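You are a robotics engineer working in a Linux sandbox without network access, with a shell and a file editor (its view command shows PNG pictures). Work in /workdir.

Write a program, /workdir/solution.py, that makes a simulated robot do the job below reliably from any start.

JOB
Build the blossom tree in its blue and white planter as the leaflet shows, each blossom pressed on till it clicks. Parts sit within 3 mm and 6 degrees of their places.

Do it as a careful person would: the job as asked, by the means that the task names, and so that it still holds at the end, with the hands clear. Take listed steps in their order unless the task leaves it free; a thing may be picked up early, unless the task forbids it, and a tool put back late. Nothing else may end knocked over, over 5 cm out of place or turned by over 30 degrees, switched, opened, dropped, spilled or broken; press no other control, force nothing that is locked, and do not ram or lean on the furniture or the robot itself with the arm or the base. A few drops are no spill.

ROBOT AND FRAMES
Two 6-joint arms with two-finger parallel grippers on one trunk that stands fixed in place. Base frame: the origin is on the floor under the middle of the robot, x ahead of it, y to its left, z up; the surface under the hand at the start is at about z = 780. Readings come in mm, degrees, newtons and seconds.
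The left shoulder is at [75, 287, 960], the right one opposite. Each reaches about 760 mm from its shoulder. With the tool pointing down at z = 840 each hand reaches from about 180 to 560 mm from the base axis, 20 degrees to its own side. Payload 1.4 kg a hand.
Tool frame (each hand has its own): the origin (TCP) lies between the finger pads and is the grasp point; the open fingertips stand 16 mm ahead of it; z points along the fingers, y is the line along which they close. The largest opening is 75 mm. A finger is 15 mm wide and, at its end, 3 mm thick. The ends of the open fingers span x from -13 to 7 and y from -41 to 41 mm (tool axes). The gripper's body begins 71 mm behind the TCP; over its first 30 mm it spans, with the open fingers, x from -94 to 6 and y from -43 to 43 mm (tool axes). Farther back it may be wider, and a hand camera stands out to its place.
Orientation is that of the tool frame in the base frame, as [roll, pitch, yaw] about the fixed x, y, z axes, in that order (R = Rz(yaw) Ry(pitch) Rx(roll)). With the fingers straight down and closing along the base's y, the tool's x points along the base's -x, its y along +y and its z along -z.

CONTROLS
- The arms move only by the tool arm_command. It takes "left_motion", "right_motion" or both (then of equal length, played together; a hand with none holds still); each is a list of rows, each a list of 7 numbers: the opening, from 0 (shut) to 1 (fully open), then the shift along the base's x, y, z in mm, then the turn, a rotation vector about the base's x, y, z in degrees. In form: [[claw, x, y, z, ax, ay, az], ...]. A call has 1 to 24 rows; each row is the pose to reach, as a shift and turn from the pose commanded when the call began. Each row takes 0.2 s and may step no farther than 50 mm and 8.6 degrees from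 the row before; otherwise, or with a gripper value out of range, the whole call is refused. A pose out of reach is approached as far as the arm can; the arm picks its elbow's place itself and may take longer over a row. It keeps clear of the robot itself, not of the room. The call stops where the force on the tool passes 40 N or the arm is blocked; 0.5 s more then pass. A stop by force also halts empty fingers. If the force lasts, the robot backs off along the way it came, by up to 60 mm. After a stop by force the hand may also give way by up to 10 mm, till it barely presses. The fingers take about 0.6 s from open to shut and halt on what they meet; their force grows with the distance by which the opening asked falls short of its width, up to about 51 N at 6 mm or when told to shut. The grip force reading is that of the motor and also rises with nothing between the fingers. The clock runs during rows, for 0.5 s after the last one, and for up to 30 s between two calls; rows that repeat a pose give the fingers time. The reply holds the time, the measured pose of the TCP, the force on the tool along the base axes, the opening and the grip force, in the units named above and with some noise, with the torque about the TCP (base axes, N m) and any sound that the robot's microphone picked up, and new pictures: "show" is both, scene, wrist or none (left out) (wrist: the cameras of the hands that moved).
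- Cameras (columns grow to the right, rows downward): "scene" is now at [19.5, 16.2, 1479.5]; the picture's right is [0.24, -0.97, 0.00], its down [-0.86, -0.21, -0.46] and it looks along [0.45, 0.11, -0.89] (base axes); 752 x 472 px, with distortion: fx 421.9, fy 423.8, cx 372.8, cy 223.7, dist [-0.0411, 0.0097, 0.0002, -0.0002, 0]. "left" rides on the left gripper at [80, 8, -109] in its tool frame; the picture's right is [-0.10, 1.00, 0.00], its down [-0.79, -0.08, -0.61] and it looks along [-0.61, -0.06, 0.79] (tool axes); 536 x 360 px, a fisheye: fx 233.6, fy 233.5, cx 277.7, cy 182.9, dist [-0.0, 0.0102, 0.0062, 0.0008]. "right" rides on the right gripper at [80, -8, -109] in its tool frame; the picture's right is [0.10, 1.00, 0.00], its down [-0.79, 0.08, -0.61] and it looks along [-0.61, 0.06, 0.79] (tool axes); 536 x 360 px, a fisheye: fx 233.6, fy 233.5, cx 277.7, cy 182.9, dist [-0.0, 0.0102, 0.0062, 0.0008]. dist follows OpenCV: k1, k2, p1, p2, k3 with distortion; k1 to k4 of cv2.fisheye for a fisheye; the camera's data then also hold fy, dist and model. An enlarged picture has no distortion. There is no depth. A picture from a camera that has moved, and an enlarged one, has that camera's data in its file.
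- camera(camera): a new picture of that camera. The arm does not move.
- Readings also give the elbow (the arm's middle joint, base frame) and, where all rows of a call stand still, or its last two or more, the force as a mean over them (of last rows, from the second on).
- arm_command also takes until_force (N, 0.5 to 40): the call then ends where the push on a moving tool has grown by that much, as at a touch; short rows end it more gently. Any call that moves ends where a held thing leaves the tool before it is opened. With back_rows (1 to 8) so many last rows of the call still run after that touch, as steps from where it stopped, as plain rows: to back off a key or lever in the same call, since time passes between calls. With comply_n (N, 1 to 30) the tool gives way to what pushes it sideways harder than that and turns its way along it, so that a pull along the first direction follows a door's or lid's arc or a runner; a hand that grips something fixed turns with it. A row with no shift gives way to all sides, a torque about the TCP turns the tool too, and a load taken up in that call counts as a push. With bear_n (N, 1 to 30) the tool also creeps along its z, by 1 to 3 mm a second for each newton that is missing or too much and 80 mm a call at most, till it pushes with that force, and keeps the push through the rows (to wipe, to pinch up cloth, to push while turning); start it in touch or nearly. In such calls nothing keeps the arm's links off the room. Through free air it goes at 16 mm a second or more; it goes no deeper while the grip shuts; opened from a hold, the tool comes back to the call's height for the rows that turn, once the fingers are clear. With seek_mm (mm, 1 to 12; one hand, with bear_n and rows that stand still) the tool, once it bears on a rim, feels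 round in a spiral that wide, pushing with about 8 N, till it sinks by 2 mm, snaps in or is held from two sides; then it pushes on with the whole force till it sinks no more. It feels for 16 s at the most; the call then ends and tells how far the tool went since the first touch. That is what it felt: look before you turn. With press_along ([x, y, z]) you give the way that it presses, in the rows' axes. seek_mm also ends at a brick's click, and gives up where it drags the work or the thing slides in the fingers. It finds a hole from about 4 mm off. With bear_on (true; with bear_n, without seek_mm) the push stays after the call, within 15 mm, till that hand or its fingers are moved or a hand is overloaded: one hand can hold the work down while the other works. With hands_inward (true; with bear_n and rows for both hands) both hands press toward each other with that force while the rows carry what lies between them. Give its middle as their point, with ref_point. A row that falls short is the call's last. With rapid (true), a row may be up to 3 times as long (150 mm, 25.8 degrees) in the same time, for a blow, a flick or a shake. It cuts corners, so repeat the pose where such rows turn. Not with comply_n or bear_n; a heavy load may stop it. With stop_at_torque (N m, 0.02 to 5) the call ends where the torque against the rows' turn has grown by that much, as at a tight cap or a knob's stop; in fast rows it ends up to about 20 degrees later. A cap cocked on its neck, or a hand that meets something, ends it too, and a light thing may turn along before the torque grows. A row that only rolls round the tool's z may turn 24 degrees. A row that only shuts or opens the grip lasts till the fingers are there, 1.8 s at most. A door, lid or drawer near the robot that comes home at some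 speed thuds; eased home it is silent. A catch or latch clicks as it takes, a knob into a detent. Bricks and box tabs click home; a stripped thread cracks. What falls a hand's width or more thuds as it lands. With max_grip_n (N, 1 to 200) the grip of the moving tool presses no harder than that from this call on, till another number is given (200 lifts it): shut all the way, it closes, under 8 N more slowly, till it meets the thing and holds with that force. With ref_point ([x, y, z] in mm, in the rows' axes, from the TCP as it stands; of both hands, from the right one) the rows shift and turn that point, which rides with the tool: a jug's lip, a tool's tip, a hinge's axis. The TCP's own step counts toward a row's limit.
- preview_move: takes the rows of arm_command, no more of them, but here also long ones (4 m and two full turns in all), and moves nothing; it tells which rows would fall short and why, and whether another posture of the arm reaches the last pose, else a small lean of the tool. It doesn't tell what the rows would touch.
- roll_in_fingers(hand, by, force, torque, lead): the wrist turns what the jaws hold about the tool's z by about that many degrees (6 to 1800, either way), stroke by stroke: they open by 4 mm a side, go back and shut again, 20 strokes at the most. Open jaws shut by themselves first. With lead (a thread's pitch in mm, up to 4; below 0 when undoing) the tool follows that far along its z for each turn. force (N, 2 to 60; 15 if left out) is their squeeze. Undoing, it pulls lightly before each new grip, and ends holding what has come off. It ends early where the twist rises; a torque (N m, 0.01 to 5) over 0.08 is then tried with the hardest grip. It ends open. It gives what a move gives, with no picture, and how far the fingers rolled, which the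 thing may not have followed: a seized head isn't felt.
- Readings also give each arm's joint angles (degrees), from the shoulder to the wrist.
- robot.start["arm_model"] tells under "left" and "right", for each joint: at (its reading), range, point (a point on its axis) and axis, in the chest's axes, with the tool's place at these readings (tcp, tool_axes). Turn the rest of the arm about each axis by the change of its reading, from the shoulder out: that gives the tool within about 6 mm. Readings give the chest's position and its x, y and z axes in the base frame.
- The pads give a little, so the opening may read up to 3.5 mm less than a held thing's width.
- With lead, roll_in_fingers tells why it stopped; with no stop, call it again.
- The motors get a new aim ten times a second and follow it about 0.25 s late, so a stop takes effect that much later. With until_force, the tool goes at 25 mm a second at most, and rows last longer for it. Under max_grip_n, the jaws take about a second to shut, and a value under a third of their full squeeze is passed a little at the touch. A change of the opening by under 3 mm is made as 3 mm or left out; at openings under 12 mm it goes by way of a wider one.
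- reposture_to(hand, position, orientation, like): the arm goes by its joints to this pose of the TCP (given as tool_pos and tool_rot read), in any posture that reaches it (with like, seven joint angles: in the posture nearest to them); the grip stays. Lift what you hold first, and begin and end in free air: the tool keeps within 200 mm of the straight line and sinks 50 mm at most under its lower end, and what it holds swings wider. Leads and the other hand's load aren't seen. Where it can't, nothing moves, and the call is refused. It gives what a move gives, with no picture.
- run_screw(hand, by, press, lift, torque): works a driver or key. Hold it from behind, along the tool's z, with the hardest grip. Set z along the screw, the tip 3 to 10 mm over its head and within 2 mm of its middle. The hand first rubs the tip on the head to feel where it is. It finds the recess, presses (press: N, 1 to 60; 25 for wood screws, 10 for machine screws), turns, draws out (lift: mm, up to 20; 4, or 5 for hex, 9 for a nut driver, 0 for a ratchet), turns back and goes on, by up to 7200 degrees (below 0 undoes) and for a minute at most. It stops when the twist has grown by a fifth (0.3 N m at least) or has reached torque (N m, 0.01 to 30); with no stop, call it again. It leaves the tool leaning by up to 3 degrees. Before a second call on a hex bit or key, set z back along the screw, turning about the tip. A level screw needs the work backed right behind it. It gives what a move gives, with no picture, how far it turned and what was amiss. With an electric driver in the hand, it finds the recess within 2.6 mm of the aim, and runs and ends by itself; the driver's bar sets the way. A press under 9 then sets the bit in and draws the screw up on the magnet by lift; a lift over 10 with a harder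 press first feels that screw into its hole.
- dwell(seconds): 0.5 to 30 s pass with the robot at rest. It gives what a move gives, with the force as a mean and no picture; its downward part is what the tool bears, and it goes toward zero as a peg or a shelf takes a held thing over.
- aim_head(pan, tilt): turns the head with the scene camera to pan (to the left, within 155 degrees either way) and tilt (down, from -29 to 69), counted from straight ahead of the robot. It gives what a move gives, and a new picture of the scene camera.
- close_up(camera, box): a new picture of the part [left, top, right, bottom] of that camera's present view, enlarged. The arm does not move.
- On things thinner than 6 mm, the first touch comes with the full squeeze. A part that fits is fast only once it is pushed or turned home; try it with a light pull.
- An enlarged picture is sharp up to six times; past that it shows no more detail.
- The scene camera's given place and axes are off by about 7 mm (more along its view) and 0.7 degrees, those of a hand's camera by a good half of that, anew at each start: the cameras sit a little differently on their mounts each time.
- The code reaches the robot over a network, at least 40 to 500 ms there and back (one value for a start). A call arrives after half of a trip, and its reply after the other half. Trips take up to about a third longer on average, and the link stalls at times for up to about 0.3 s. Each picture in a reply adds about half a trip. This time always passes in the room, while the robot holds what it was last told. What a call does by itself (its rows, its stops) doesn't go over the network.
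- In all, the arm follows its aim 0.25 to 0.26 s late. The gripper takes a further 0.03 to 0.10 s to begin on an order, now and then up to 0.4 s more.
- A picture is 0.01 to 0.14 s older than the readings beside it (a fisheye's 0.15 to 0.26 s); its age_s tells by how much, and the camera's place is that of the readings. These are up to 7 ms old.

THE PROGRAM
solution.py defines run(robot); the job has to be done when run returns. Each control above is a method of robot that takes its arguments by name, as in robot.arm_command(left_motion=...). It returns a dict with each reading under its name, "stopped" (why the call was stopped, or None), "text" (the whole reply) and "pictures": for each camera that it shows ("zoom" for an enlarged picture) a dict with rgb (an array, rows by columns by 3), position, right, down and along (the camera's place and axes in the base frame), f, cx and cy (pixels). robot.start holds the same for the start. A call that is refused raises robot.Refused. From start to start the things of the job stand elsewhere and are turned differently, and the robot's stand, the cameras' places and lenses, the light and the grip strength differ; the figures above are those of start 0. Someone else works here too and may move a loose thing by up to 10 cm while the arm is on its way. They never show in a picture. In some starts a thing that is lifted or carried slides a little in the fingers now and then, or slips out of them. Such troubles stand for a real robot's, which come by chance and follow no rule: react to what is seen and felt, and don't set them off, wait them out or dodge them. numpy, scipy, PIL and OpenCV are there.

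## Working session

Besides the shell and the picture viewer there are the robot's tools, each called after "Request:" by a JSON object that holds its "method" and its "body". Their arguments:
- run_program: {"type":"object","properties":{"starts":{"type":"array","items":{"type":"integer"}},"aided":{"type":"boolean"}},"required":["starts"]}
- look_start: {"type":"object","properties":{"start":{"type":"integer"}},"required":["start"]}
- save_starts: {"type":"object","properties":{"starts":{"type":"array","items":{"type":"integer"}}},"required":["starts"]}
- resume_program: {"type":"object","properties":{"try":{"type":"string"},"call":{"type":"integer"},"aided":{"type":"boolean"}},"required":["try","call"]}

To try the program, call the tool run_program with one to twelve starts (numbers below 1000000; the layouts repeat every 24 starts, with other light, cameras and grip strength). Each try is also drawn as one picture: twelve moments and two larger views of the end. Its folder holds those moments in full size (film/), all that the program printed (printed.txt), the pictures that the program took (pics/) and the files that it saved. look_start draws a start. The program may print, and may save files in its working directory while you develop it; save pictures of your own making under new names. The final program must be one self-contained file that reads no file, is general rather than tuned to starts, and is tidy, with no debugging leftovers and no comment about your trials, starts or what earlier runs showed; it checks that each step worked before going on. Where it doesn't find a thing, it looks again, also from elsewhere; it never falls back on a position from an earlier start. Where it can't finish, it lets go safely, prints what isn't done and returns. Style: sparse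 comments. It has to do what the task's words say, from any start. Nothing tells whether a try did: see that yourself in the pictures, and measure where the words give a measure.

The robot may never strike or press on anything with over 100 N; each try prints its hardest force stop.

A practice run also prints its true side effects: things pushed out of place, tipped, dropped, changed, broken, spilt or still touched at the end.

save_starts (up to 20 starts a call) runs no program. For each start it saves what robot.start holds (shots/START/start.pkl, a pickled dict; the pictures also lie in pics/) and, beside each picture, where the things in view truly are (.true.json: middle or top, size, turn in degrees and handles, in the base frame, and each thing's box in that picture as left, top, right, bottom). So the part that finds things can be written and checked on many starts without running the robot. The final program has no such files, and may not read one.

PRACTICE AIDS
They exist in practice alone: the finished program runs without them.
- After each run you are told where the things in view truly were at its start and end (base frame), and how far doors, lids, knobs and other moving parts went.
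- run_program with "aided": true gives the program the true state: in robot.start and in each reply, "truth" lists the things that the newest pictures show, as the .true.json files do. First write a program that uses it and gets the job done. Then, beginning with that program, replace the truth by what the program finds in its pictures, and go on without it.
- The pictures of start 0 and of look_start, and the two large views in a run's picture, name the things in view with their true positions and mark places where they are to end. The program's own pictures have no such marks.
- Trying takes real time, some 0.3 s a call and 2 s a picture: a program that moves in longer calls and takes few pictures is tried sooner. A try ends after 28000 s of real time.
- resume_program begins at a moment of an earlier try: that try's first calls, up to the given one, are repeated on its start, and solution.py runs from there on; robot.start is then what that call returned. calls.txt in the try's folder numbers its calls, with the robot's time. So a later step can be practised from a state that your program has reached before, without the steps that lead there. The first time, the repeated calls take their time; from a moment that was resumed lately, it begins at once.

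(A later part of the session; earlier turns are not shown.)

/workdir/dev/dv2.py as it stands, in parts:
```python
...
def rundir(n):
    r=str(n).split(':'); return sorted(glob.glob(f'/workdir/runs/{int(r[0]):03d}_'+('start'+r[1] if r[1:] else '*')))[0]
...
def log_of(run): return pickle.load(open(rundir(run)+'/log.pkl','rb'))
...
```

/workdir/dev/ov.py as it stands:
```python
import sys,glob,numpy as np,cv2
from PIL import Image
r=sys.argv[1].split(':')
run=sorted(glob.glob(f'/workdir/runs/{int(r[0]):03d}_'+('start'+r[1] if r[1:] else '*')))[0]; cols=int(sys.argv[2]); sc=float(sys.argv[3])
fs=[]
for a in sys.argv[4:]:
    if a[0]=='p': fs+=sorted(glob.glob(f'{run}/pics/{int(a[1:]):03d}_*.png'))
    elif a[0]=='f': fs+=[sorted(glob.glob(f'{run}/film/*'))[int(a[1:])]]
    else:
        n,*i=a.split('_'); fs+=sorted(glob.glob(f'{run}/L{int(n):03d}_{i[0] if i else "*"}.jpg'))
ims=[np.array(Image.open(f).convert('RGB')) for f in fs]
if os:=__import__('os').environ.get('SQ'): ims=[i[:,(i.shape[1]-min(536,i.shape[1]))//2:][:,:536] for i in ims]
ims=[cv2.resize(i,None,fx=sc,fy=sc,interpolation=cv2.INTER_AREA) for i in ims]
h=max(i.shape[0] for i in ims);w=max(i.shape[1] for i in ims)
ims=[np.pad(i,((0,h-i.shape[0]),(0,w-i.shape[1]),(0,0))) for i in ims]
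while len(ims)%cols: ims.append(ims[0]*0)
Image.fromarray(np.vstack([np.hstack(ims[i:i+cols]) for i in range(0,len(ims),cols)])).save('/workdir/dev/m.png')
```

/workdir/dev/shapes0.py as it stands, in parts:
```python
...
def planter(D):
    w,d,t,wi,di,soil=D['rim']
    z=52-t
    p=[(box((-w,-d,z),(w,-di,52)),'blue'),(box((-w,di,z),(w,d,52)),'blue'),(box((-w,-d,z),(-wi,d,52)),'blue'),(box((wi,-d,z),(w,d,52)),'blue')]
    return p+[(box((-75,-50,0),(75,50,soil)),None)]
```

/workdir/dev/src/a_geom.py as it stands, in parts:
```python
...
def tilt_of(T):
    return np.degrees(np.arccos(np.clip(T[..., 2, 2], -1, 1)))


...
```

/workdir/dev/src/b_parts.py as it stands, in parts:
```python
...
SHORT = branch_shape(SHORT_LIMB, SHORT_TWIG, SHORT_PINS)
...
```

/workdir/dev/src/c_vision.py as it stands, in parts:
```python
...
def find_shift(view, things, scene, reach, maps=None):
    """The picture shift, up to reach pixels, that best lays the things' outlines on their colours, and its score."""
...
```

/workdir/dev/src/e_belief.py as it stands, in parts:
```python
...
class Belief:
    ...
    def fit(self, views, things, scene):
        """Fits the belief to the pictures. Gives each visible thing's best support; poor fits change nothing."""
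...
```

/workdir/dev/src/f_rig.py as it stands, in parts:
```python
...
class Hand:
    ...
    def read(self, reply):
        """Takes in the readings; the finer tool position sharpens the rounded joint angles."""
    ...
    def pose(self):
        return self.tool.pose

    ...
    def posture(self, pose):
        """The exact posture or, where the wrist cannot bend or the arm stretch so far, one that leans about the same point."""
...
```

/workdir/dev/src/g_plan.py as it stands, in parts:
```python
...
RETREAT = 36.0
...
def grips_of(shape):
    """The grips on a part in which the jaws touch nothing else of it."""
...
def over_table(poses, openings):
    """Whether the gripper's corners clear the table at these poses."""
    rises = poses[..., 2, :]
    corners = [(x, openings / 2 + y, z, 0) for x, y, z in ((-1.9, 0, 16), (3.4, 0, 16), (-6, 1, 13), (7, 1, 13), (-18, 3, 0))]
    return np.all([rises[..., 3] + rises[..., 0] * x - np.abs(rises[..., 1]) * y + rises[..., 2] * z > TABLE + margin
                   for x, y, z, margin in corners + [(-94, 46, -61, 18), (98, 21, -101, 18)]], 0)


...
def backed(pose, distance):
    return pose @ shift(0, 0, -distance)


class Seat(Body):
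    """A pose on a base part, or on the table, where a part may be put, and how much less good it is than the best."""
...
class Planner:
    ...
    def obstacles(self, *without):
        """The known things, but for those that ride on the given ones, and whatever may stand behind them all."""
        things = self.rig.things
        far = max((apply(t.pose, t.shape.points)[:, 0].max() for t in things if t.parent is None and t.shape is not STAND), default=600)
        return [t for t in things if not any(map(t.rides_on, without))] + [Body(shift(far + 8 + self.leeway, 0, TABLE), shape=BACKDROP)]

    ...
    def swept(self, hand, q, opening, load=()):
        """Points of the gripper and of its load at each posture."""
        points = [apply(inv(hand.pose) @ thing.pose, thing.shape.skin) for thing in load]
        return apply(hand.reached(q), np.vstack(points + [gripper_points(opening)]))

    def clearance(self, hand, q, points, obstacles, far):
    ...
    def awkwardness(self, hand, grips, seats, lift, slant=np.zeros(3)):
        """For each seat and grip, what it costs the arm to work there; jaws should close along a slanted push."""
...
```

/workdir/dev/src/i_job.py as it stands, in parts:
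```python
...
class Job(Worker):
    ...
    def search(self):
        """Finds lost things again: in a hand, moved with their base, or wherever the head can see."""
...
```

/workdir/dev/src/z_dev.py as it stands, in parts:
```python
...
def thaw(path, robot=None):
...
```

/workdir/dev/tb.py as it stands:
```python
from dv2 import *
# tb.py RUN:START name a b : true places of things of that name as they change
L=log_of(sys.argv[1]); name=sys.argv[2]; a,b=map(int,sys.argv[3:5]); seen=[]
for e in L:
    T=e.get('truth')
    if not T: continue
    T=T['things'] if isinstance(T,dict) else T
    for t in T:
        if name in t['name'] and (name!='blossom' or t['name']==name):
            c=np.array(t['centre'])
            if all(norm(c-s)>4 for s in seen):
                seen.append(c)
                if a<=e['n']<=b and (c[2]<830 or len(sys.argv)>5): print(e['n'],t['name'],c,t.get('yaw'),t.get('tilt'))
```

```bash
cd /workdir; awk -F'[][]' '$2>=17 && $2<=206' runs/037_start45/dev.txt | grep -v "look" | cut -c1-150 | head -90
```

```text
[17] FOUND blossom bloss(7,-0,-2|-1,0/0)
[17] PLAN moss plate right 0.4 28 [16.77  6.   28.95] [-0.17  0.3  -0.94] goal
[24] grasp err [ 0.55 -0.89 -1.21]
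[25] width 26.6 28
[28] lifted 24.0 1.8 26.6 burden 0.8
[33] head insight 0.38
[34] spotter [ 18.87  13.11 108.42  14.53  58.77 -28.28] 0.83
[42] hover [ 1.94 -0.67] [ 1.5  -1.16] 0.0
[43] hover [0.76 0.68] [0.76 0.68] 4.7
[47] hover [0.17 0.15] [0.18 0.57] 5.9
[48] PECK [ 0.25  0.73 -0.15] [-0.8  0.   0.1]
[51] seen [-0.27  0.87 -0.02] [ 0.21  0.5  -0.33]
[59] hover [ 1.55 -0.  ] [1.38 0.06] 1.9
[60] hover [ 1.06 -0.02] [ 1.06 -0.02] 3.6
[61] hover [0.44 0.88] [0.44 0.88] 5.7
[62] hover [ 0.29 -1.46] [ 0.29 -1.46] 4.3
[63] hover [ 0.21 -1.62] [ 0.21 -1.62] -0.0
[67] hover [-0.37  0.72] [0.85 1.31] 5.6
[71] hover [-0.41 -0.21] [-0.69 -0.25] 1.8
[72] PECK [-2.16 -0.64 -0.57] [-3.7 -2.1 -2. ]
[75] seen [-1.25  0.08 -0.11] [0.35 0.19 0.37]
[83] hover [0.85 1.16] [0.17 0.22] -0.2
[84] hover [0.77 0.25] [0.77 0.25] 2.6
[85] hover [ 0.71 -0.98] [ 0.71 -0.98] 4.8
[86] hover [-2.12  2.37] [-2.12  2.37] 14.1
[87] hover [ 0.92 -0.78] [ 0.92 -0.78] 0.4
[91] hover [ 0.58 -0.95] [ 1.11 -0.09] 5.2
[95] hover [-0.29  0.17] [-1.17 -0.57] 2.2
[96] hover [ 1.77 -0.15] [ 1.77 -0.15] 2.7
[97] hover [ 0.93 -0.38] [ 0.93 -0.38] 1.3
[98] hover [0.32 1.1 ] [0.32 1.1 ] 5.4
[102] hover [0.67 0.7 ] [0.47 0.91] 2.9
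[103] hover [ 0.17 -1.1 ] [ 0.17 -1.1 ] 1.0
[104] hover [ 0.17 -1.37] [ 0.17 -1.37] 2.6
[108] hover [ 0.6  -0.09] [ 0.16 -0.03] 5.5
[109] PECK [-0.18 -0.97 -2.07] [-2.7 -1.  -0.9]
[112] seen [ 0.03 -0.33 -2.05] [-0.64  0.66 -0.05]
[120] hover [ 0.48 -1.23] [ 0.11 -1.25] 1.5
[124] hover [0.18 0.31] [-0.37 -0.17] 4.1
[125] PECK [-0.87 -0.16 -1.27] [-4.1 -3.3 -1.5]
[128] seen [-1.25 -0.81 -0.77] [0.42 1.18 0.8 ]
[136] hover [ 0.99 -0.03] [-0.01 -0.72] 4.1
[137] hover [0.63 0.33] [0.63 0.33] 2.8
[138] hover [-0.6   0.19] [-0.6   0.19] 6.5
[139] PECK [-0.81  0.38  0.14] [-5.4 -4.  -1.3]
[142] seen [0.05 0.99 0.63] [0.07 0.31 0.17]
[150] hover [ 1.21 -2.56] [ 1.21 -2.17] 1.7
[154] hover [-0.16  0.46] [-0.07  0.5 ] 3.1
[155] PECK [-0.84  0.39 -1.03] [-2.8 -2.4 -1.6]
[158] seen [-0.49 -0.03 -0.35] [0.33 0.67 0.74]
[162] TROUBLE the moss plate does not go into its place
[167] CHECKPOINT 167
[167] PLAN moss plate right 1.8 26.4 [16.18  4.2  30.44] [-0.13  0.31 -0.94] goal
[171] head insight 0.31
[172] spotter [ 45.28   3.72 140.42 -27.09 111.75   9.99] 0.82
[180] hover [ 0.33 -0.76] [ 0.13 -0.7 ] 0.3
[181] hover [ 0.45 -0.52] [ 0.45 -0.52] 5.2
[182] hover [0.4  0.59] [0.4  0.59] 5.3
[183] hover [-0.75  0.64] [-0.75  0.64] 5.6
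[184] hover [-0.62 -0.95] [-0.62 -0.95] 3.0
[188] hover [ 1.12 -2.02] [ 1.2 -1.8] 1.8
[192] hover [-0.54  0.22] [-0.43 -0.28] 7.6
[193] PECK [ 0.4  -0.4  -2.73] [-3.4 -1.3 -1.5]
[196] seen [-0.06 -0.24 -3.  ] [-0.76  0.68  0.55]
[201] sunk [ 0.74  0.6  -0.1  -0.05  0.2   0.17] [-3.8 -2.1 -1.2]
[206] left [-0.72  0.69 -0.1  -0.51 -0.05 -0.07]
[206] CHECKPOINT 206
[206] CHECKPOINT 206
[206] ASIDE [ 520.36 -116.72  790.48] ('right', np.float64(2.5))
```

```bash
cd /workdir/dev; SQ=1 python3 ov.py 37:45 2 1.0 146 150; python3 - <<'E'
from dv2 import *
L=log_of('37:45')
for e in L:
    if e['n'] in (493,494,506,507,516,517,520,524) and e.get('truth'):
        T=e['truth']; T=T['things'] if isinstance(T,dict) else T
        print(e['n'],[(t['name'][:6],t['centre'],t['yaw'],t['tilt']) for t in T if t['name'] in('short branch','tree trunk','planter')])
E
```

```text
493 [('plante', [509.0, -3.0, 806.0], -90.0, 0), ('tree t', [509.0, 13.0, 894.0], -90.0, 0), ('short ', [495.0, -65.0, 950.0], -90.0, 0)]
494 [('plante', [509.0, -3.0, 806.0], -90.0, 0), ('tree t', [509.0, 13.0, 894.0], -90.0, 0), ('short ', [496.0, -65.0, 946.0], -90.0, 0)]
506 [('plante', [509.0, -3.0, 806.0], -90.0, 0), ('tree t', [509.0, 13.0, 894.0], -90.0, 0), ('short ', [496.0, -65.0, 952.0], -89.0, 1)]
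507 [('plante', [509.0, -3.0, 806.0], -90.0, 0), ('tree t', [509.0, 13.0, 894.0], -90.0, 0), ('short ', [496.0, -65.0, 946.0], -89.0, 1)]
516 [('plante', [509.0, -3.0, 806.0], -90.0, 0), ('tree t', [509.0, 13.0, 894.0], -90.0, 0), ('short ', [496.0, -64.0, 951.0], -89.0, 1)]
517 [('plante', [509.0, -3.0, 806.0], -90.0, 0), ('tree t', [509.0, 13.0, 894.0], -89.0, 0), ('short ', [497.0, -64.0, 947.0], -89.0, 1)]
520 [('plante', [509.0, -3.0, 806.0], -90.0, 0), ('tree t', [510.0, 12.0, 894.0], -88.0, 1), ('short ', [500.0, -65.0, 944.0], -89.0, 3)]
524 [('plante', [509.0, -3.0, 806.0], -90.0, 0), ('tree t', [510.0, 12.0, 894.0], -87.0, 1), ('short ', [505.0, -68.0, 944.0], -90.0, 4)]
```

View /workdir/dev/m.png

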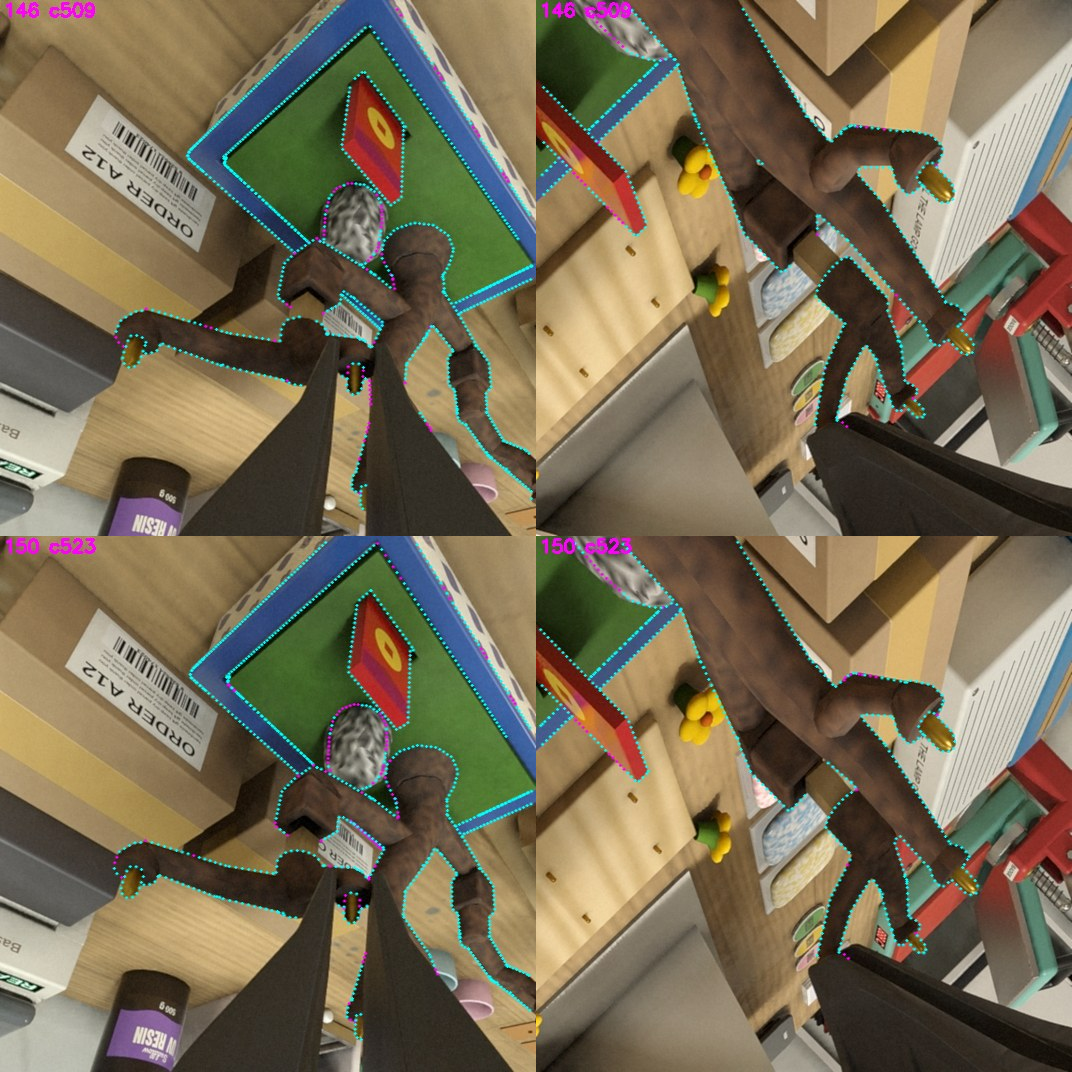

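```bash
cd /workdir; python3 - <<'E'
import glob,re
import numpy as np
for f in sorted(glob.glob('runs/03[3-7]_*/dev.txt')):
    name=None; seq=[]; seen=None
    def flush():
        global seq
        if len(seq)>1 or (seq and np.hypot(*seq[0][:2])>2.5): print(f[5:16],name,'seen',seen,[tuple(round(v,1) for v in s[:3]) for s in seq])
        seq=[]
    for l in open(f):
        if ' PLAN ' in l: flush(); name=l.split()[2]
        elif ' PECK ' in l: flush()
        elif ' seen ' in l: seen=[float(x) for x in re.findall(r'-?\d+\.?\d*',l.split('seen')[1])][:3]
        elif ' sunk ' in l: seq.append([float(x) for x in re.findall(r'-?\d+\.?\d*(?:e-?\d+)?',l.split('sunk')[1])])
    flush()
E
echo; python3 - <<'E'
import glob,re,collections
import numpy as np
S=collections.defaultdict(list)
for f in sorted(glob.glob('/workdir/runs/03[5-7]_*/dev.txt')):
    name=None;n=0
    for l in list(open(f))+[' x PLAN end']:
        if ' PLAN ' in l:
            if n: S[name].append(n)
            name=l.split()[2];n=0
        elif ' PECK ' in l: n+=1
for k,v in S.items(): print(k,np.bincount(v))
E
```

```text
033_start14 trunk seen [-1.16, -2.06, -7.3] [(-1.0, 0.2, 19.4), (0.1, 0.1, -0.2)]
033_start22 trunk seen [-2.11, -0.97, -5.5] [(-0.1, -0.6, 19.6), (-0.8, 0.1, 0.2)]
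033_start22 envelope seen [-1.49, 1.95, -7.21] [(-0.1, -1.1, 7.7), (-1.0, -0.6, 0.7)]
033_start3/ trunk seen [-1.65, -2.45, -7.97] [(-0.5, 0.4, 19.6), (-0.4, -0.2, 5.1), (-0.7, 0.1, -0.2)]
034_start10 envelope seen [0.1, -0.96, -3.2] [(-0.9, -0.3, 8.0), (-0.6, -0.2, 8.1), (0.4, -0.2, 6.8), (0.9, -0.0, 6.1)]
034_start12 long seen [-0.2, 0.32, -3.49] [(3.4, -1.9, 11.1), (0.9, -1.0, 2.9)]
034_start8/ trunk seen [-0.22, -1.82, -5.99] [(-1.1, 0.4, 19.6), (-0.3, 0.2, -0.1)]
035_start35 trunk seen [-1.4, -2.63, -7.42] [(0.3, -0.5, 18.7), (-0.1, -0.7, -0.6)]
035_start37 envelope seen [-0.15, 0.55, -6.98] [(2.8, -0.8, 1.1)]
037_start25 envelope seen [-0.6, -0.35, -3.96] [(1.6, -1.0, 7.2), (2.0, -1.1, 7.2), (2.2, -1.1, 7.3), (2.2, -1.3, 7.5)]
037_start27 trunk seen [-0.86, -1.56, -4.58] [(-0.8, 0.2, 19.5), (-0.5, 0.3, -0.3)]
037_start34 envelope seen [-0.38, -0.21, -2.63] [(-0.7, 0.6, 13.6), (-0.6, 0.7, 13.4), (-0.5, 0.7, 13.1), (-0.4, 0.5, 13.0)]
037_start34 envelope seen [-0.31, 0.05, -4.78] [(0.7, 0.8, 7.3), (0.7, 0.7, 7.3), (0.7, 0.8, 6.8), (2.0, 1.4, 5.4)]
037_start39 envelope seen [0.68, -1.2, -3.62] [(-0.9, -0.9, 10.1), (0.2, 0.0, 1.2)]
037_start45 trunk seen [-1.61, -1.57, -4.49] [(-1.3, 0.8, 19.5), (-1.0, 0.6, 19.5), (-1.3, 0.8, 19.5), (-0.1, -0.7, 18.9)]
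037_start45 trunk seen [-1.5, -1.88, -6.92] [(-0.0, -1.8, 19.1), (-0.7, -2.4, 19.2), (-0.9, 0.0, -0.3)]
037_start45 short seen [0.24, -0.58, -2.67] [(1.8, 1.5, 13.5), (9.3, -3.5, 13.6), (12.4, 3.4, -0.1)]

moss [ 0 20  4  0  0  0  1]
trunk [ 0 21  2  1]
envelope [ 0 21  1  2  0  2 14]
long [ 0 25  1]
short [ 0 20  3  1]
blossom [  0 129   6   1   1]
```

```bash
cd /workdir/dev; cp -r src old/src_ctx12; ls /workdir/runs/037_start45/C5*; cat dv2.py | head -40; cat > q18.py <<'E'
from dv2 import *
job,_=thaw(rundir('37:45')+'/C552.pk',robot=object())
P=job.planner; part=job.racked[3]; job.lost=[]
print(part.pose, part.middle, job.planter.middle)
for P.leeway in (0,60):
    seat=Seat(None,part.pose); grips=grips_of(SHORT); obs=P.obstacles(part)
    print('backdrop',obs[-1].pose[:3,3])
    for hand in job.rig.hands:
        c=P.awkwardness(hand,grips,[seat],0)[0]
        at=np.array([part.pose@g.pose for g in grips])
        print(hand.side,len(grips),over_table(at,np.array([g.opening for g in grips])).sum(),np.isfinite(c).sum())
        res=[]
        for i in np.nonzero(np.isfinite(c))[0]:
            q=hand.posture(np.array([at[i],backed(at[i],15),backed(at[i],RETREAT)]))
            pts=P.swept(hand,q,grips[i].opening)
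            cl=[(round(P.clearance(hand,q,pts,[o],14),1),o.name) for o in obs]
            res.append((min(cl,key=lambda t:t[0]),round(c[i],1),at[i][:3,2].round(2),at[i][:3,3].round()))
        for r in sorted(res,key=lambda r:-r[0][0])[:6]: print('  ',r)
E
python3 q18.py; python3 ov.py 37:45 1 1.0 f11
```

```text
/workdir/runs/037_start45/C542.pk
/workdir/runs/037_start45/C550.pk
/workdir/runs/037_start45/C552.pk
/workdir/runs/037_start45/C554.pk
/workdir/runs/037_start45/C556.pk
/workdir/runs/037_start45/C558.pk
/workdir/runs/037_start45/C566.pk
/workdir/runs/037_start45/C568.pk
/workdir/runs/037_start45/C570.pk
/workdir/runs/037_start45/C572.pk
/workdir/runs/037_start45/C574.pk
/workdir/runs/037_start45/C576.pk
/workdir/runs/037_start45/C578.pk
/workdir/runs/037_start45/C580.pk
/workdir/runs/037_start45/C582.pk
import glob,json,pickle,os,sys,time
from PIL import Image
HERE='/workdir/dev/'
for _f in sorted(glob.glob(HERE+'src/[a-z]_*.py')):
    if not os.path.basename(_f)[0] in os.environ.get('SKIP',''): exec(compile(open(_f).read(),_f,'exec'))
np.set_printoptions(precision=2,suppress=True,linewidth=170)
def shot(s): return pickle.load(open(f'/workdir/shots/{s}/start.pkl','rb'))

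def rundir(n):
    r=str(n).split(':'); return sorted(glob.glob(f'/workdir/runs/{int(r[0]):03d}_'+('start'+r[1] if r[1:] else '*')))[0]
def look_of(run,n): return thaw(f'{rundir(run)}/F{n:03d}.pk')
def log_of(run): return pickle.load(open(rundir(run)+'/log.pkl','rb'))
def sheet(ims,cols,scale=1):
    if scale!=1: ims=[cv2.resize(i,None,fx=scale,fy=scale,interpolation=cv2.INTER_AREA) for i in ims]
    h=max(i.shape[0] for i in ims);w=max(i.shape[1] for i in ims)
    ims=[np.pad(i,((0,h-i.shape[0]),(0,w-i.shape[1]),(0,0))) for i in ims]
    while len(ims)%cols: ims.append(ims[0]*0)
    Image.fromarray(np.vstack([np.hstack(ims[i:i+cols]) for i in range(0,len(ims),cols)])).save(HERE+'m.png')
Belief.fit=_fit
Dev.out=sys.stdout
def true_of(s):
    th={}
    for c in ['scene','left','right']:
        for t in json.load(open(f'/workdir/shots/{s}/pics/000_{c}.true.json'))['things']: th[t['name'],tuple(t['centre'])]=t
    return list(th.values())
def wire(im,v,b,col=(255,0,255)):
    for a,c in zip(b.shape.first,b.shape.first[1:]):
        P=apply(b.pose,b.shape.points[a:c]); 
        for i,j in {tuple(sorted((s[k],s[k-1]))) for s in ConvexHull(P).simplices for k in range(3)}:
            cv2.polylines(im,[v.project(np.linspace(P[i],P[j],12)).astype(np.int32)],False,col,1)
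    return im
def pic_of(f):
    c=json.load(open(f[:-4]+'.json')); c['rgb']=np.array(Image.open(f).convert('RGB')); return c
Planner.edge=250.0
Arm.wrist=property(lambda s:s.points[5]+s.axes[5]*dot(s.points[4]-s.points[5],s.axes[5]),lambda s,v:None)
[[ -0.15   0.4   -0.9  556.23]
 [ -0.23   0.87   0.43 -90.17]
 [  0.96   0.27  -0.04 789.57]
 [  0.     0.     0.     1.  ]] [ 535.29 -102.34  807.21] [514.33  -0.22 805.63]
backdrop [586.62   0.   780.  ]
left 741 61 1
   ((np.float64(-17.8), 'planter'), np.float64(2.0), array([ 0.49, -0.66, -0.57]), array([530., -79., 820.]))
right 741 61 5
   ((np.float64(-4.7), 'trunk'), np.float64(3.0), array([-0.03,  0.63, -0.78]), array([535., -89., 822.]))
   ((np.float64(-5.0), 'trunk'), np.float64(1.8), array([ 0.16,  0.4 , -0.9 ]), array([530., -89., 830.]))
   ((np.float64(-18.9), ''), np.float64(1.9), array([-0.02,  0.57, -0.82]), array([529., -88., 832.]))
   ((np.float64(-27.9), ''), np.float64(3.5), array([-0.11,  0.64, -0.76]), array([530., -89., 832.]))
   ((np.float64(-29.4), ''), np.float64(2.1), array([-0.03,  0.63, -0.78]), array([532., -87., 824.]))
backdrop [646.62   0.   780.  ]
left 741 61 1
   ((np.float64(-17.8), 'planter'), np.float64(2.0), array([ 0.49, -0.66, -0.57]), array([530., -79., 820.]))
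right 741 61 5
   ((np.float64(-2.0), 'planter'), np.float64(1.9), array([-0.02,  0.57, -0.82]), array([529., -88., 832.]))
   ((np.float64(-2.2), 'planter'), np.float64(3.5), array([-0.11,  0.64, -0.76]), array([530., -89., 832.]))
   ((np.float64(-4.7), 'trunk'), np.float64(3.0), array([-0.03,  0.63, -0.78]), array([535., -89., 822.]))
   ((np.float64(-5.0), 'trunk'), np.float64(1.8), array([ 0.16,  0.4 , -0.9 ]), array([530., -89., 830.]))
   ((np.float64(-5.8), 'planter'), np.float64(2.1), array([-0.03,  0.63, -0.78]), array([532., -87., 824.]))
```

View /workdir/dev/m.png

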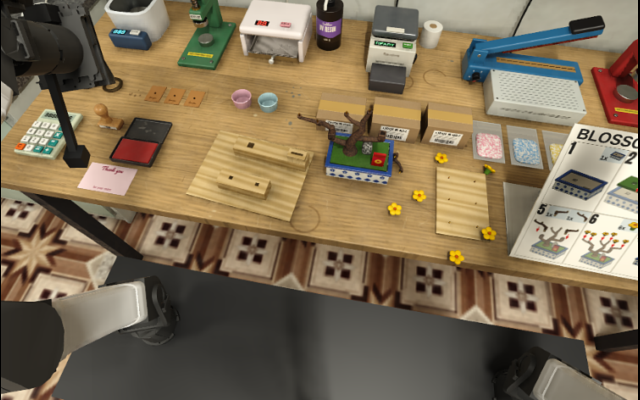

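```bash
cd /workdir; grep -E "PLAN|TROUBLE|FOUND|REVIEW|DISLODGE|ASIDE|STOP|PINCH" runs/037_start34/dev.txt | cut -c1-150 | sed -n 1,75p
```

```text
[7] FOUND leaflet leafl(12,-139,-0|0,0/0)
[8] FOUND planter plant(3,2,0|1,0/0)
[9] FOUND moss plate moss (3,-2,-0|1,0/0)
[12] FOUND trunk trunk(0,-2,1|0,0/0)
[14] FOUND short branch short(2,-2,-1|1,2/2)
[15] FOUND blossom bloss(5,-1,3|1,0/0)
[16] FOUND blossom bloss(7,-1,1|0,0/0)
[17] FOUND blossom bloss(4,-1,4|1,0/0)
[18] FOUND blossom bloss(4,-0,5|1,0/0)
[19] FOUND blossom bloss(6,-1,1|1,0/0)
[20] FOUND blossom bloss(5,-2,5|0,0/0)
[20] PLAN moss plate left 0.1 28 [16.77 12.8  28.95] [-0.17 -0.3  -0.94] goal
[52] ASIDE [465.92 -54.67 791.07] ('right', np.float64(2.2))
[75] ASIDE [ 473.93 -113.02  791.04] ('right', np.float64(2.1))
[97] ASIDE [407.36 -94.87 790.99] ('left', np.float64(2.1))
[117] PLAN trunk left 1.3 13.2 [ 23.89  -1.22 101.38] [-0.45  0.13 -0.88] goal
[162] PLAN envelope left 1.6 28 [ 0.   -2.78 57.79] [ 0.    0.09 -1.  ] goal
[274] PLAN long branch left 1.3 10.4 [-19.98 -18.39  53.29] [-0.48 -0.13 -0.87] goal
[314] PLAN short branch left 2.9 10.4 [  9.4  -32.2   41.44] [-0.34  0.   -0.94] goal
[352] PLAN blossom right 0.6 31 [-3.11  4.28 23.05] [ 0.22 -0.31 -0.92] goal
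[357] TROUBLE the blossom is not where it was expected
[362] FOUND blossom bloss(5,6,-1|1,0/0)
[362] PLAN blossom right 0.6 31 [-5.03 -1.64 23.05] [ 0.36  0.12 -0.92] goal
[395] PLAN blossom left 0.1 31 [ 0.    5.29 23.05] [-0.   -0.38 -0.92] goal
[434] PINCH left 3.6 39 [-0.85 -0.49 -0.21] [-0.5   0.87  0.  ]
[448] PLAN blossom right 0.1 31 [-3.11  4.28 23.05] [ 0.22 -0.31 -0.92] goal
[451] STOP stopped in row 11 (right hand): the force on the tool passed its limit at 40 N (the readings are from after the stop); the commanded pose i
[451] TROUBLE the right arm stopped: stopped in row 11 (right hand): the force on the tool passed its limit at 40 N (the readings are from after the s
[453] PLAN blossom right 0.2 31 [-5.03 -1.64 23.05] [ 0.36  0.12 -0.92] goal
[486] PINCH right 1.8 32 [ 0.49 -0.85 -0.21] [-0.87 -0.5   0.  ]
[502] PLAN blossom left 0.1 31 [ 3.11  4.28 23.05] [-0.22 -0.31 -0.92] goal
[535] PINCH right 2.0 36 [ 0.5  -0.87  0.  ] [-0.87 -0.5   0.  ]
[552] PLAN blossom right 1.3 31 [ 3.66  5.04 22.29] [-0.29 -0.4  -0.87] goal
[557] TROUBLE the blossom is not where it was expected
[562] FOUND blossom bloss(3,8,-2|1,0/0)
[562] PLAN blossom right 3.4 32 [-7.78  0.   20.45] [ 0.71 -0.   -0.71] goal
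[599] PLAN blossom right 1.2 31 [-4.15  5.72 21.42] [ 0.36 -0.49 -0.79] goal
[604] TROUBLE the blossom is not where it was expected
[609] FOUND blossom bloss(8,-5,-2|8,63/0)
[609] PLAN blossom right 3.8 32 [ 6.29 -4.57 20.45] [-0.57  0.42 -0.71] goal
[612] TROUBLE the blossom is not where it was expected
[618] FOUND blossom bloss(8,-5,-2|8,63/0)
[618] PLAN blossom left 4.0 31 [ 1.52 -0.49 24.58] [-0.36  0.12 -0.92] STOP
[621] TROUBLE the blossom is not where it was expected
[627] FOUND blossom bloss(7,-5,-3|8,63/0)
[627] PLAN blossom right 4.3 31 [ 1.52 -0.49 24.58] [-0.36  0.12 -0.92] STOP
[629] TROUBLE the blossom is not where it was expected
[634] FOUND blossom bloss(6,-5,-3|8,63/0)
[634] PLAN blossom left 5.0 32 [ 2.77 -0.   24.29] [-0.5   0.   -0.87] STOP
[637] TROUBLE the blossom is not where it was expected
[643] FOUND blossom bloss(8,-5,-5|8,63/0)
[643] PLAN blossom right 5.1 32 [ 4.95 -0.   23.28] [-0.71  0.   -0.71] STOP
[648] TROUBLE the blossom is not where it was expected
[654] FOUND blossom bloss(10,-1,-3|8,63/0)
[654] PLAN blossom left 5.8 31 [ 2.63 -0.86 24.29] [-0.48  0.15 -0.87] STOP
[657] TROUBLE the blossom is not where it was expected
[663] FOUND blossom bloss(11,-1,-5|8,63/0)
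[663] PLAN blossom right 5.9 31 [ 5.63 -1.83 22.57] [-0.75  0.25 -0.61] STOP
[669] TROUBLE the blossom is not where it was expected
[675] FOUND blossom bloss(12,0,-5|8,63/0)
[675] PLAN blossom right 6.5 31 [ 1.52 -0.49 24.58] [-0.36  0.12 -0.92] STOP
[677] TROUBLE the blossom is not where it was expected
[682] FOUND blossom bloss(10,0,-4|8,63/0)
[682] PLAN blossom right 7.5 32 [ 6.79 -0.   21.73] [-0.87  0.   -0.5 ] STOP
[702] PLAN blossom left 1.4 31 [ 5.93  1.93 22.29] [-0.48 -0.15 -0.87] goal
[741] REVIEW planter [] 
```

```bash
cd /workdir; awk -F'[][]' '($2>=552 && $2<=562)||($2>=599 && $2<=612)' runs/037_start34/dev.txt | cut -c1-170 | head -80; cd dev; python3 tb.py 37:34 blossom 340 700
```

```text
[552] look197 0.7s trunk:0.95(0.1,0.1) short branch:0.98(0.1,1.1) blossom:0.93(0.0,0.1) blossom:0.94(1.1,0.6) finger:0.85 finger:0.78 planter:1.00(0.0,0.0) moss plate:0.9
[552] left [48.21  3.99 34.29] 0.229207652240781
[552] CHECKPOINT 552
[552] PLAN blossom right 1.3 31 [ 3.66  5.04 22.29] [-0.29 -0.4  -0.87] goal
[557] look198 0.4s blossom:0.00(0.2,0.0) blossom:0.98(0.7,2.2) finger:0.83 finger:0.00
[557] look199 0.3s blossom:0.00(0.2,0.0) blossom:0.98(0.7,2.2) finger:0.83 finger:0.00
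[557] look200 0.4s blossom:0.00(0.2,0.0) blossom:0.98(0.7,2.2) finger:0.83 finger:0.00
[557] TROUBLE the blossom is not where it was expected
[559] CHECKPOINT 559
[562] look201 0.0s blossom:0.82(2.3,5.4)
[562] look202 0.0s blossom:0.84(1.7,6.4)
[562] look203 0.0s blossom:0.77(7.9,19.9)
[562] look204 0.0s blossom:0.73(0.6,6.8)
[562] FOUND blossom bloss(3,8,-2|1,0/0)
[562] PLAN blossom right 3.4 32 [-7.78  0.   20.45] [ 0.71 -0.   -0.71] goal
[599] look214 0.7s planter:0.88(0.1,0.0) moss plate:0.95(0.1,0.1) trunk:0.95(0.3,0.3) long branch:0.92(0.1,0.2) short branch:0.96(0.0,0.1) blossom:0.97(0.0,0.1) blossom:0
[599] left [ 0.13  0.08 -0.09 -0.03  0.13  1.62]
[599] CHECKPOINT 599
[599] CHECKPOINT 599
[599] PLAN blossom right 1.2 31 [-4.15  5.72 21.42] [ 0.36 -0.49 -0.79] goal
[604] look215 0.2s blossom:0.00(0.0,0.0) finger:0.94 finger:0.96
[604] look216 0.1s blossom:0.00(0.0,0.0) finger:0.94 finger:0.96
[604] look217 0.1s blossom:0.00(0.0,0.0) finger:0.94 finger:0.96
[604] TROUBLE the blossom is not where it was expected
[606] CHECKPOINT 606
[609] look218 0.0s blossom:0.83(3.7,12.9)
[609] look219 0.0s blossom:0.79(4.6,5.9)
[609] look220 0.0s blossom:0.84(3.5,10.1)
[609] look221 0.0s blossom:0.76(7.0,6.5)
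[609] FOUND blossom bloss(8,-5,-2|8,63/0)
[609] PLAN blossom right 3.8 32 [ 6.29 -4.57 20.45] [-0.57  0.42 -0.71] goal
[612] look222 0.2s blossom:0.00(0.0,0.0) finger:0.95 finger:0.85
[612] look223 0.2s blossom:0.00(0.0,0.0) finger:0.95 finger:0.85
[612] look224 0.1s blossom:0.00(0.0,0.0) finger:0.95 finger:0.85
[612] TROUBLE the blossom is not where it was expected
371 blossom [328.  58. 815.] 173.0 0
408 blossom [356. 162. 813.] 131.0 0
454 blossom [ 406. -165.  798.] 54.0 0
454 blossom [ 488. -195.  798.] 125.0 0
464 blossom [304. 166. 817.] -127.0 0
513 blossom [ 258. -180.  813.] -40.0 0
576 blossom [ 491. -194.  826.] 125.0 1
692 blossom [ 405. -165.  823.] 53.0 0
696 blossom [300. 103. 806.] 145.0 26
698 blossom [302. 105. 792.] 145.0 26
699 blossom [301.  95. 791.] 152.0 55
```

```bash
cd /workdir/dev; SQ=1 python3 ov.py 37:34 3 0.7 215 218 219 220 222 198
```

```text
(no output)
```

View /workdir/dev/m.png

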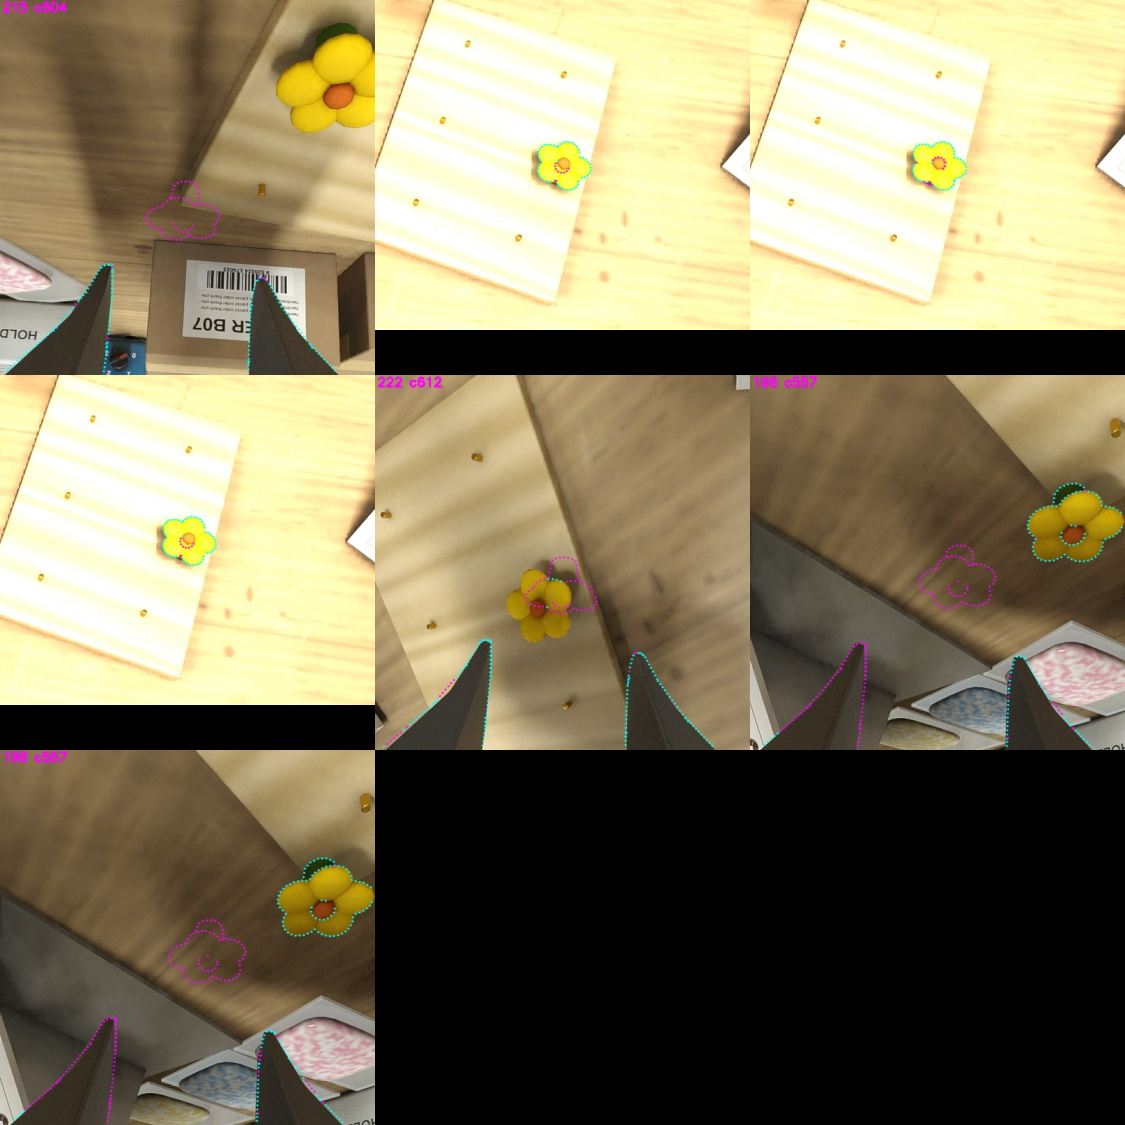

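```bash
cd /workdir/dev; cat > q19.py <<'E'
from dv2 import *
import re
out=[]
for d in sorted(glob.glob('/workdir/runs/03[4-7]_*')):
    run=d.split('/')[-1]; key=run[:3]+':'+run.split('start')[1]
    if rundir(key)!=d: continue
    lines=open(d+'/dev.txt').read().split('\n')
    for i,l in enumerate(lines):
        m=re.search(r'FOUND blossom bloss\(.*,(\d+)/(\d+)\)',l)
        if not m: continue
        c=l.split(']')[0]; j=i-1; looks=[]
        while lines[j].startswith(c+'] look'): looks.append(int(lines[j].split('look')[1].split()[0])); j-=1
        res=[]
        for n in looks[::-1]:
            try: bel,views,things,scene=thaw(f'{d}/F{n:03d}.pk')
            except Exception as e: continue
            if len(things)!=1: continue
            b=things[0]; s=bel.fit(views,things,scene).get(b,0)
            res.append((round(tilt_of(b.pose)),round(s,2),round(find_shift(views[0],[b],scene,1)[1],2)))
        if len({r[0]>25 for r in res})>1 or abs(int(m[1])-int(m[2]))>15: print(key,c,m[1],m[2],[(a,float(b),float(c)) for a,b,c in res],flush=True)
E
timeout 550 python3 q19.py | cut -c1-170 | head -70
```

```text
034:10 [12 0 0 [(0, 0.92, 0.63), (0, 0.92, 0.63), (66, 0.83, 0.48)]
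034:10 [15 0 0 [(0, 0.96, 0.65), (48, 0.9, 0.57)]
034:12 [13 0 0 [(0, 0.91, 0.52), (0, 0.91, 0.52), (64, 0.86, 0.39), (64, 0.87, 0.42)]
034:12 [16 0 0 [(0, 0.95, 0.65), (0, 0.95, 0.64), (58, 0.89, 0.5)]
034:14 [14 0 0 [(0, 0.94, 0.59), (0, 0.94, 0.58), (67, 0.8, 0.44), (67, 0.8, 0.45)]
034:14 [15 0 0 [(0, 0.95, 0.64), (53, 0.9, 0.54)]
034:21 [13 0 0 [(0, 0.94, 0.57), (0, 0.94, 0.58), (66, 0.85, 0.46), (66, 0.88, 0.48)]
034:4 [13 0 0 [(0, 0.98, 0.66), (0, 0.97, 0.67), (46, 0.94, 0.56)]
034:4 [15 0 0 [(0, 0.97, 0.66), (54, 0.88, 0.53)]
034:4 [17 0 0 [(0, 0.96, 0.62), (0, 0.96, 0.61), (61, 0.88, 0.49)]
034:8 [13 0 0 [(0, 0.96, 0.61), (0, 0.96, 0.61), (55, 0.92, 0.5), (54, 0.92, 0.5)]
034:8 [14 0 0 [(0, 0.93, 0.59), (0, 0.93, 0.62), (69, 0.78, 0.47)]
035:28 [12 0 0 [(0, 0.96, 0.62), (0, 0.97, 0.63), (48, 0.91, 0.53), (179, 0.74, 0.44)]
035:28 [13 0 0 [(0, 0.96, 0.6), (57, 0.84, 0.49)]
035:28 [16 0 0 [(0, 0.97, 0.62), (56, 0.91, 0.5)]
035:28 [17 0 0 [(0, 0.95, 0.6), (58, 0.84, 0.45), (0, 0.95, 0.59)]
035:30 [12 0 0 [(0, 0.94, 0.55), (57, 0.83, 0.46)]
035:30 [13 0 0 [(0, 0.94, 0.65), (62, 0.88, 0.57)]
035:30 [14 0 0 [(0, 0.97, 0.65), (55, 0.86, 0.54), (0, 0.97, 0.65), (54, 0.89, 0.52)]
035:30 [16 0 0 [(0, 0.96, 0.62), (63, 0.86, 0.54), (0, 0.94, 0.62), (179, 0.74, 0.45)]
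035:31 [15 0 0 [(0, 0.94, 0.6), (56, 0.89, 0.5), (0, 0.94, 0.59), (56, 0.89, 0.51)]
035:31 [16 0 0 [(0, 0.94, 0.58), (0, 0.94, 0.58), (73, 0.78, 0.42)]
035:35 [12 0 0 [(0, 0.94, 0.63), (0, 0.96, 0.62), (52, 0.91, 0.53), (52, 0.91, 0.53)]
035:35 [16 0 0 [(0, 0.98, 0.66), (0, 0.98, 0.66), (179, 0.72, 0.41)]
035:35 [17 0 0 [(0, 0.96, 0.65), (0, 0.93, 0.63), (73, 0.76, 0.47)]
035:35 [511 0 0 [(0, 0.95, 0.62), (73, 0.75, 0.46), (0, 0.94, 0.62), (179, 0.74, 0.41)]
035:36 [13 0 0 [(0, 0.9, 0.55), (71, 0.78, 0.42), (0, 0.92, 0.55)]
035:37 [15 0 0 [(0, 0.93, 0.59), (67, 0.88, 0.49)]
035:37 [17 0 0 [(0, 1.0, 0.62), (45, 0.91, 0.5), (179, 0.79, 0.44)]
035:40 [17 0 0 [(0, 0.93, 0.63), (0, 0.94, 0.64), (178, 0.76, 0.44)]
035:40 [588 57 4 [(55, 0.0, 0.47), (57, 0.7, 0.47)]
035:40 [605 55 0 [(56, 0.44, 0.28), (61, 0.41, 0.25), (55, 0.63, 0.36)]
035:40 [618 53 0 [(59, 0.44, 0.27), (62, 0.43, 0.24), (53, 0.64, 0.36)]
035:40 [698 54 0 [(59, 0.46, 0.27), (65, 0.46, 0.26), (54, 0.66, 0.37)]
035:40 [782 52 0 [(56, 0.47, 0.3), (61, 0.43, 0.28), (52, 0.64, 0.39)]
035:41 [12 0 0 [(0, 0.95, 0.62), (64, 0.86, 0.53), (0, 0.95, 0.62), (64, 0.85, 0.51)]
035:41 [13 0 0 [(0, 0.95, 0.64), (56, 0.89, 0.52), (0, 0.95, 0.64), (56, 0.89, 0.52)]
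035:41 [14 0 0 [(0, 0.96, 0.62), (0, 0.96, 0.63), (57, 0.85, 0.48), (57, 0.87, 0.48)]
035:44 [16 0 0 [(0, 0.96, 0.65), (52, 0.9, 0.56)]
035:44 [17 0 0 [(0, 0.92, 0.62), (0, 0.93, 0.62), (71, 0.79, 0.48)]
035:47 [15 0 0 [(0, 0.92, 0.63), (70, 0.8, 0.48)]Traceback (most recent call last):
  File "/workdir/dev/q19.py", line 7, in <module>
    lines=open(d+'/dev.txt').read().split('\n')
          ~~~~^^^^^^^^^^^^^^
FileNotFoundError: [Errno 2] No such file or directory: '/workdir/runs/036_start40/dev.txt'
```

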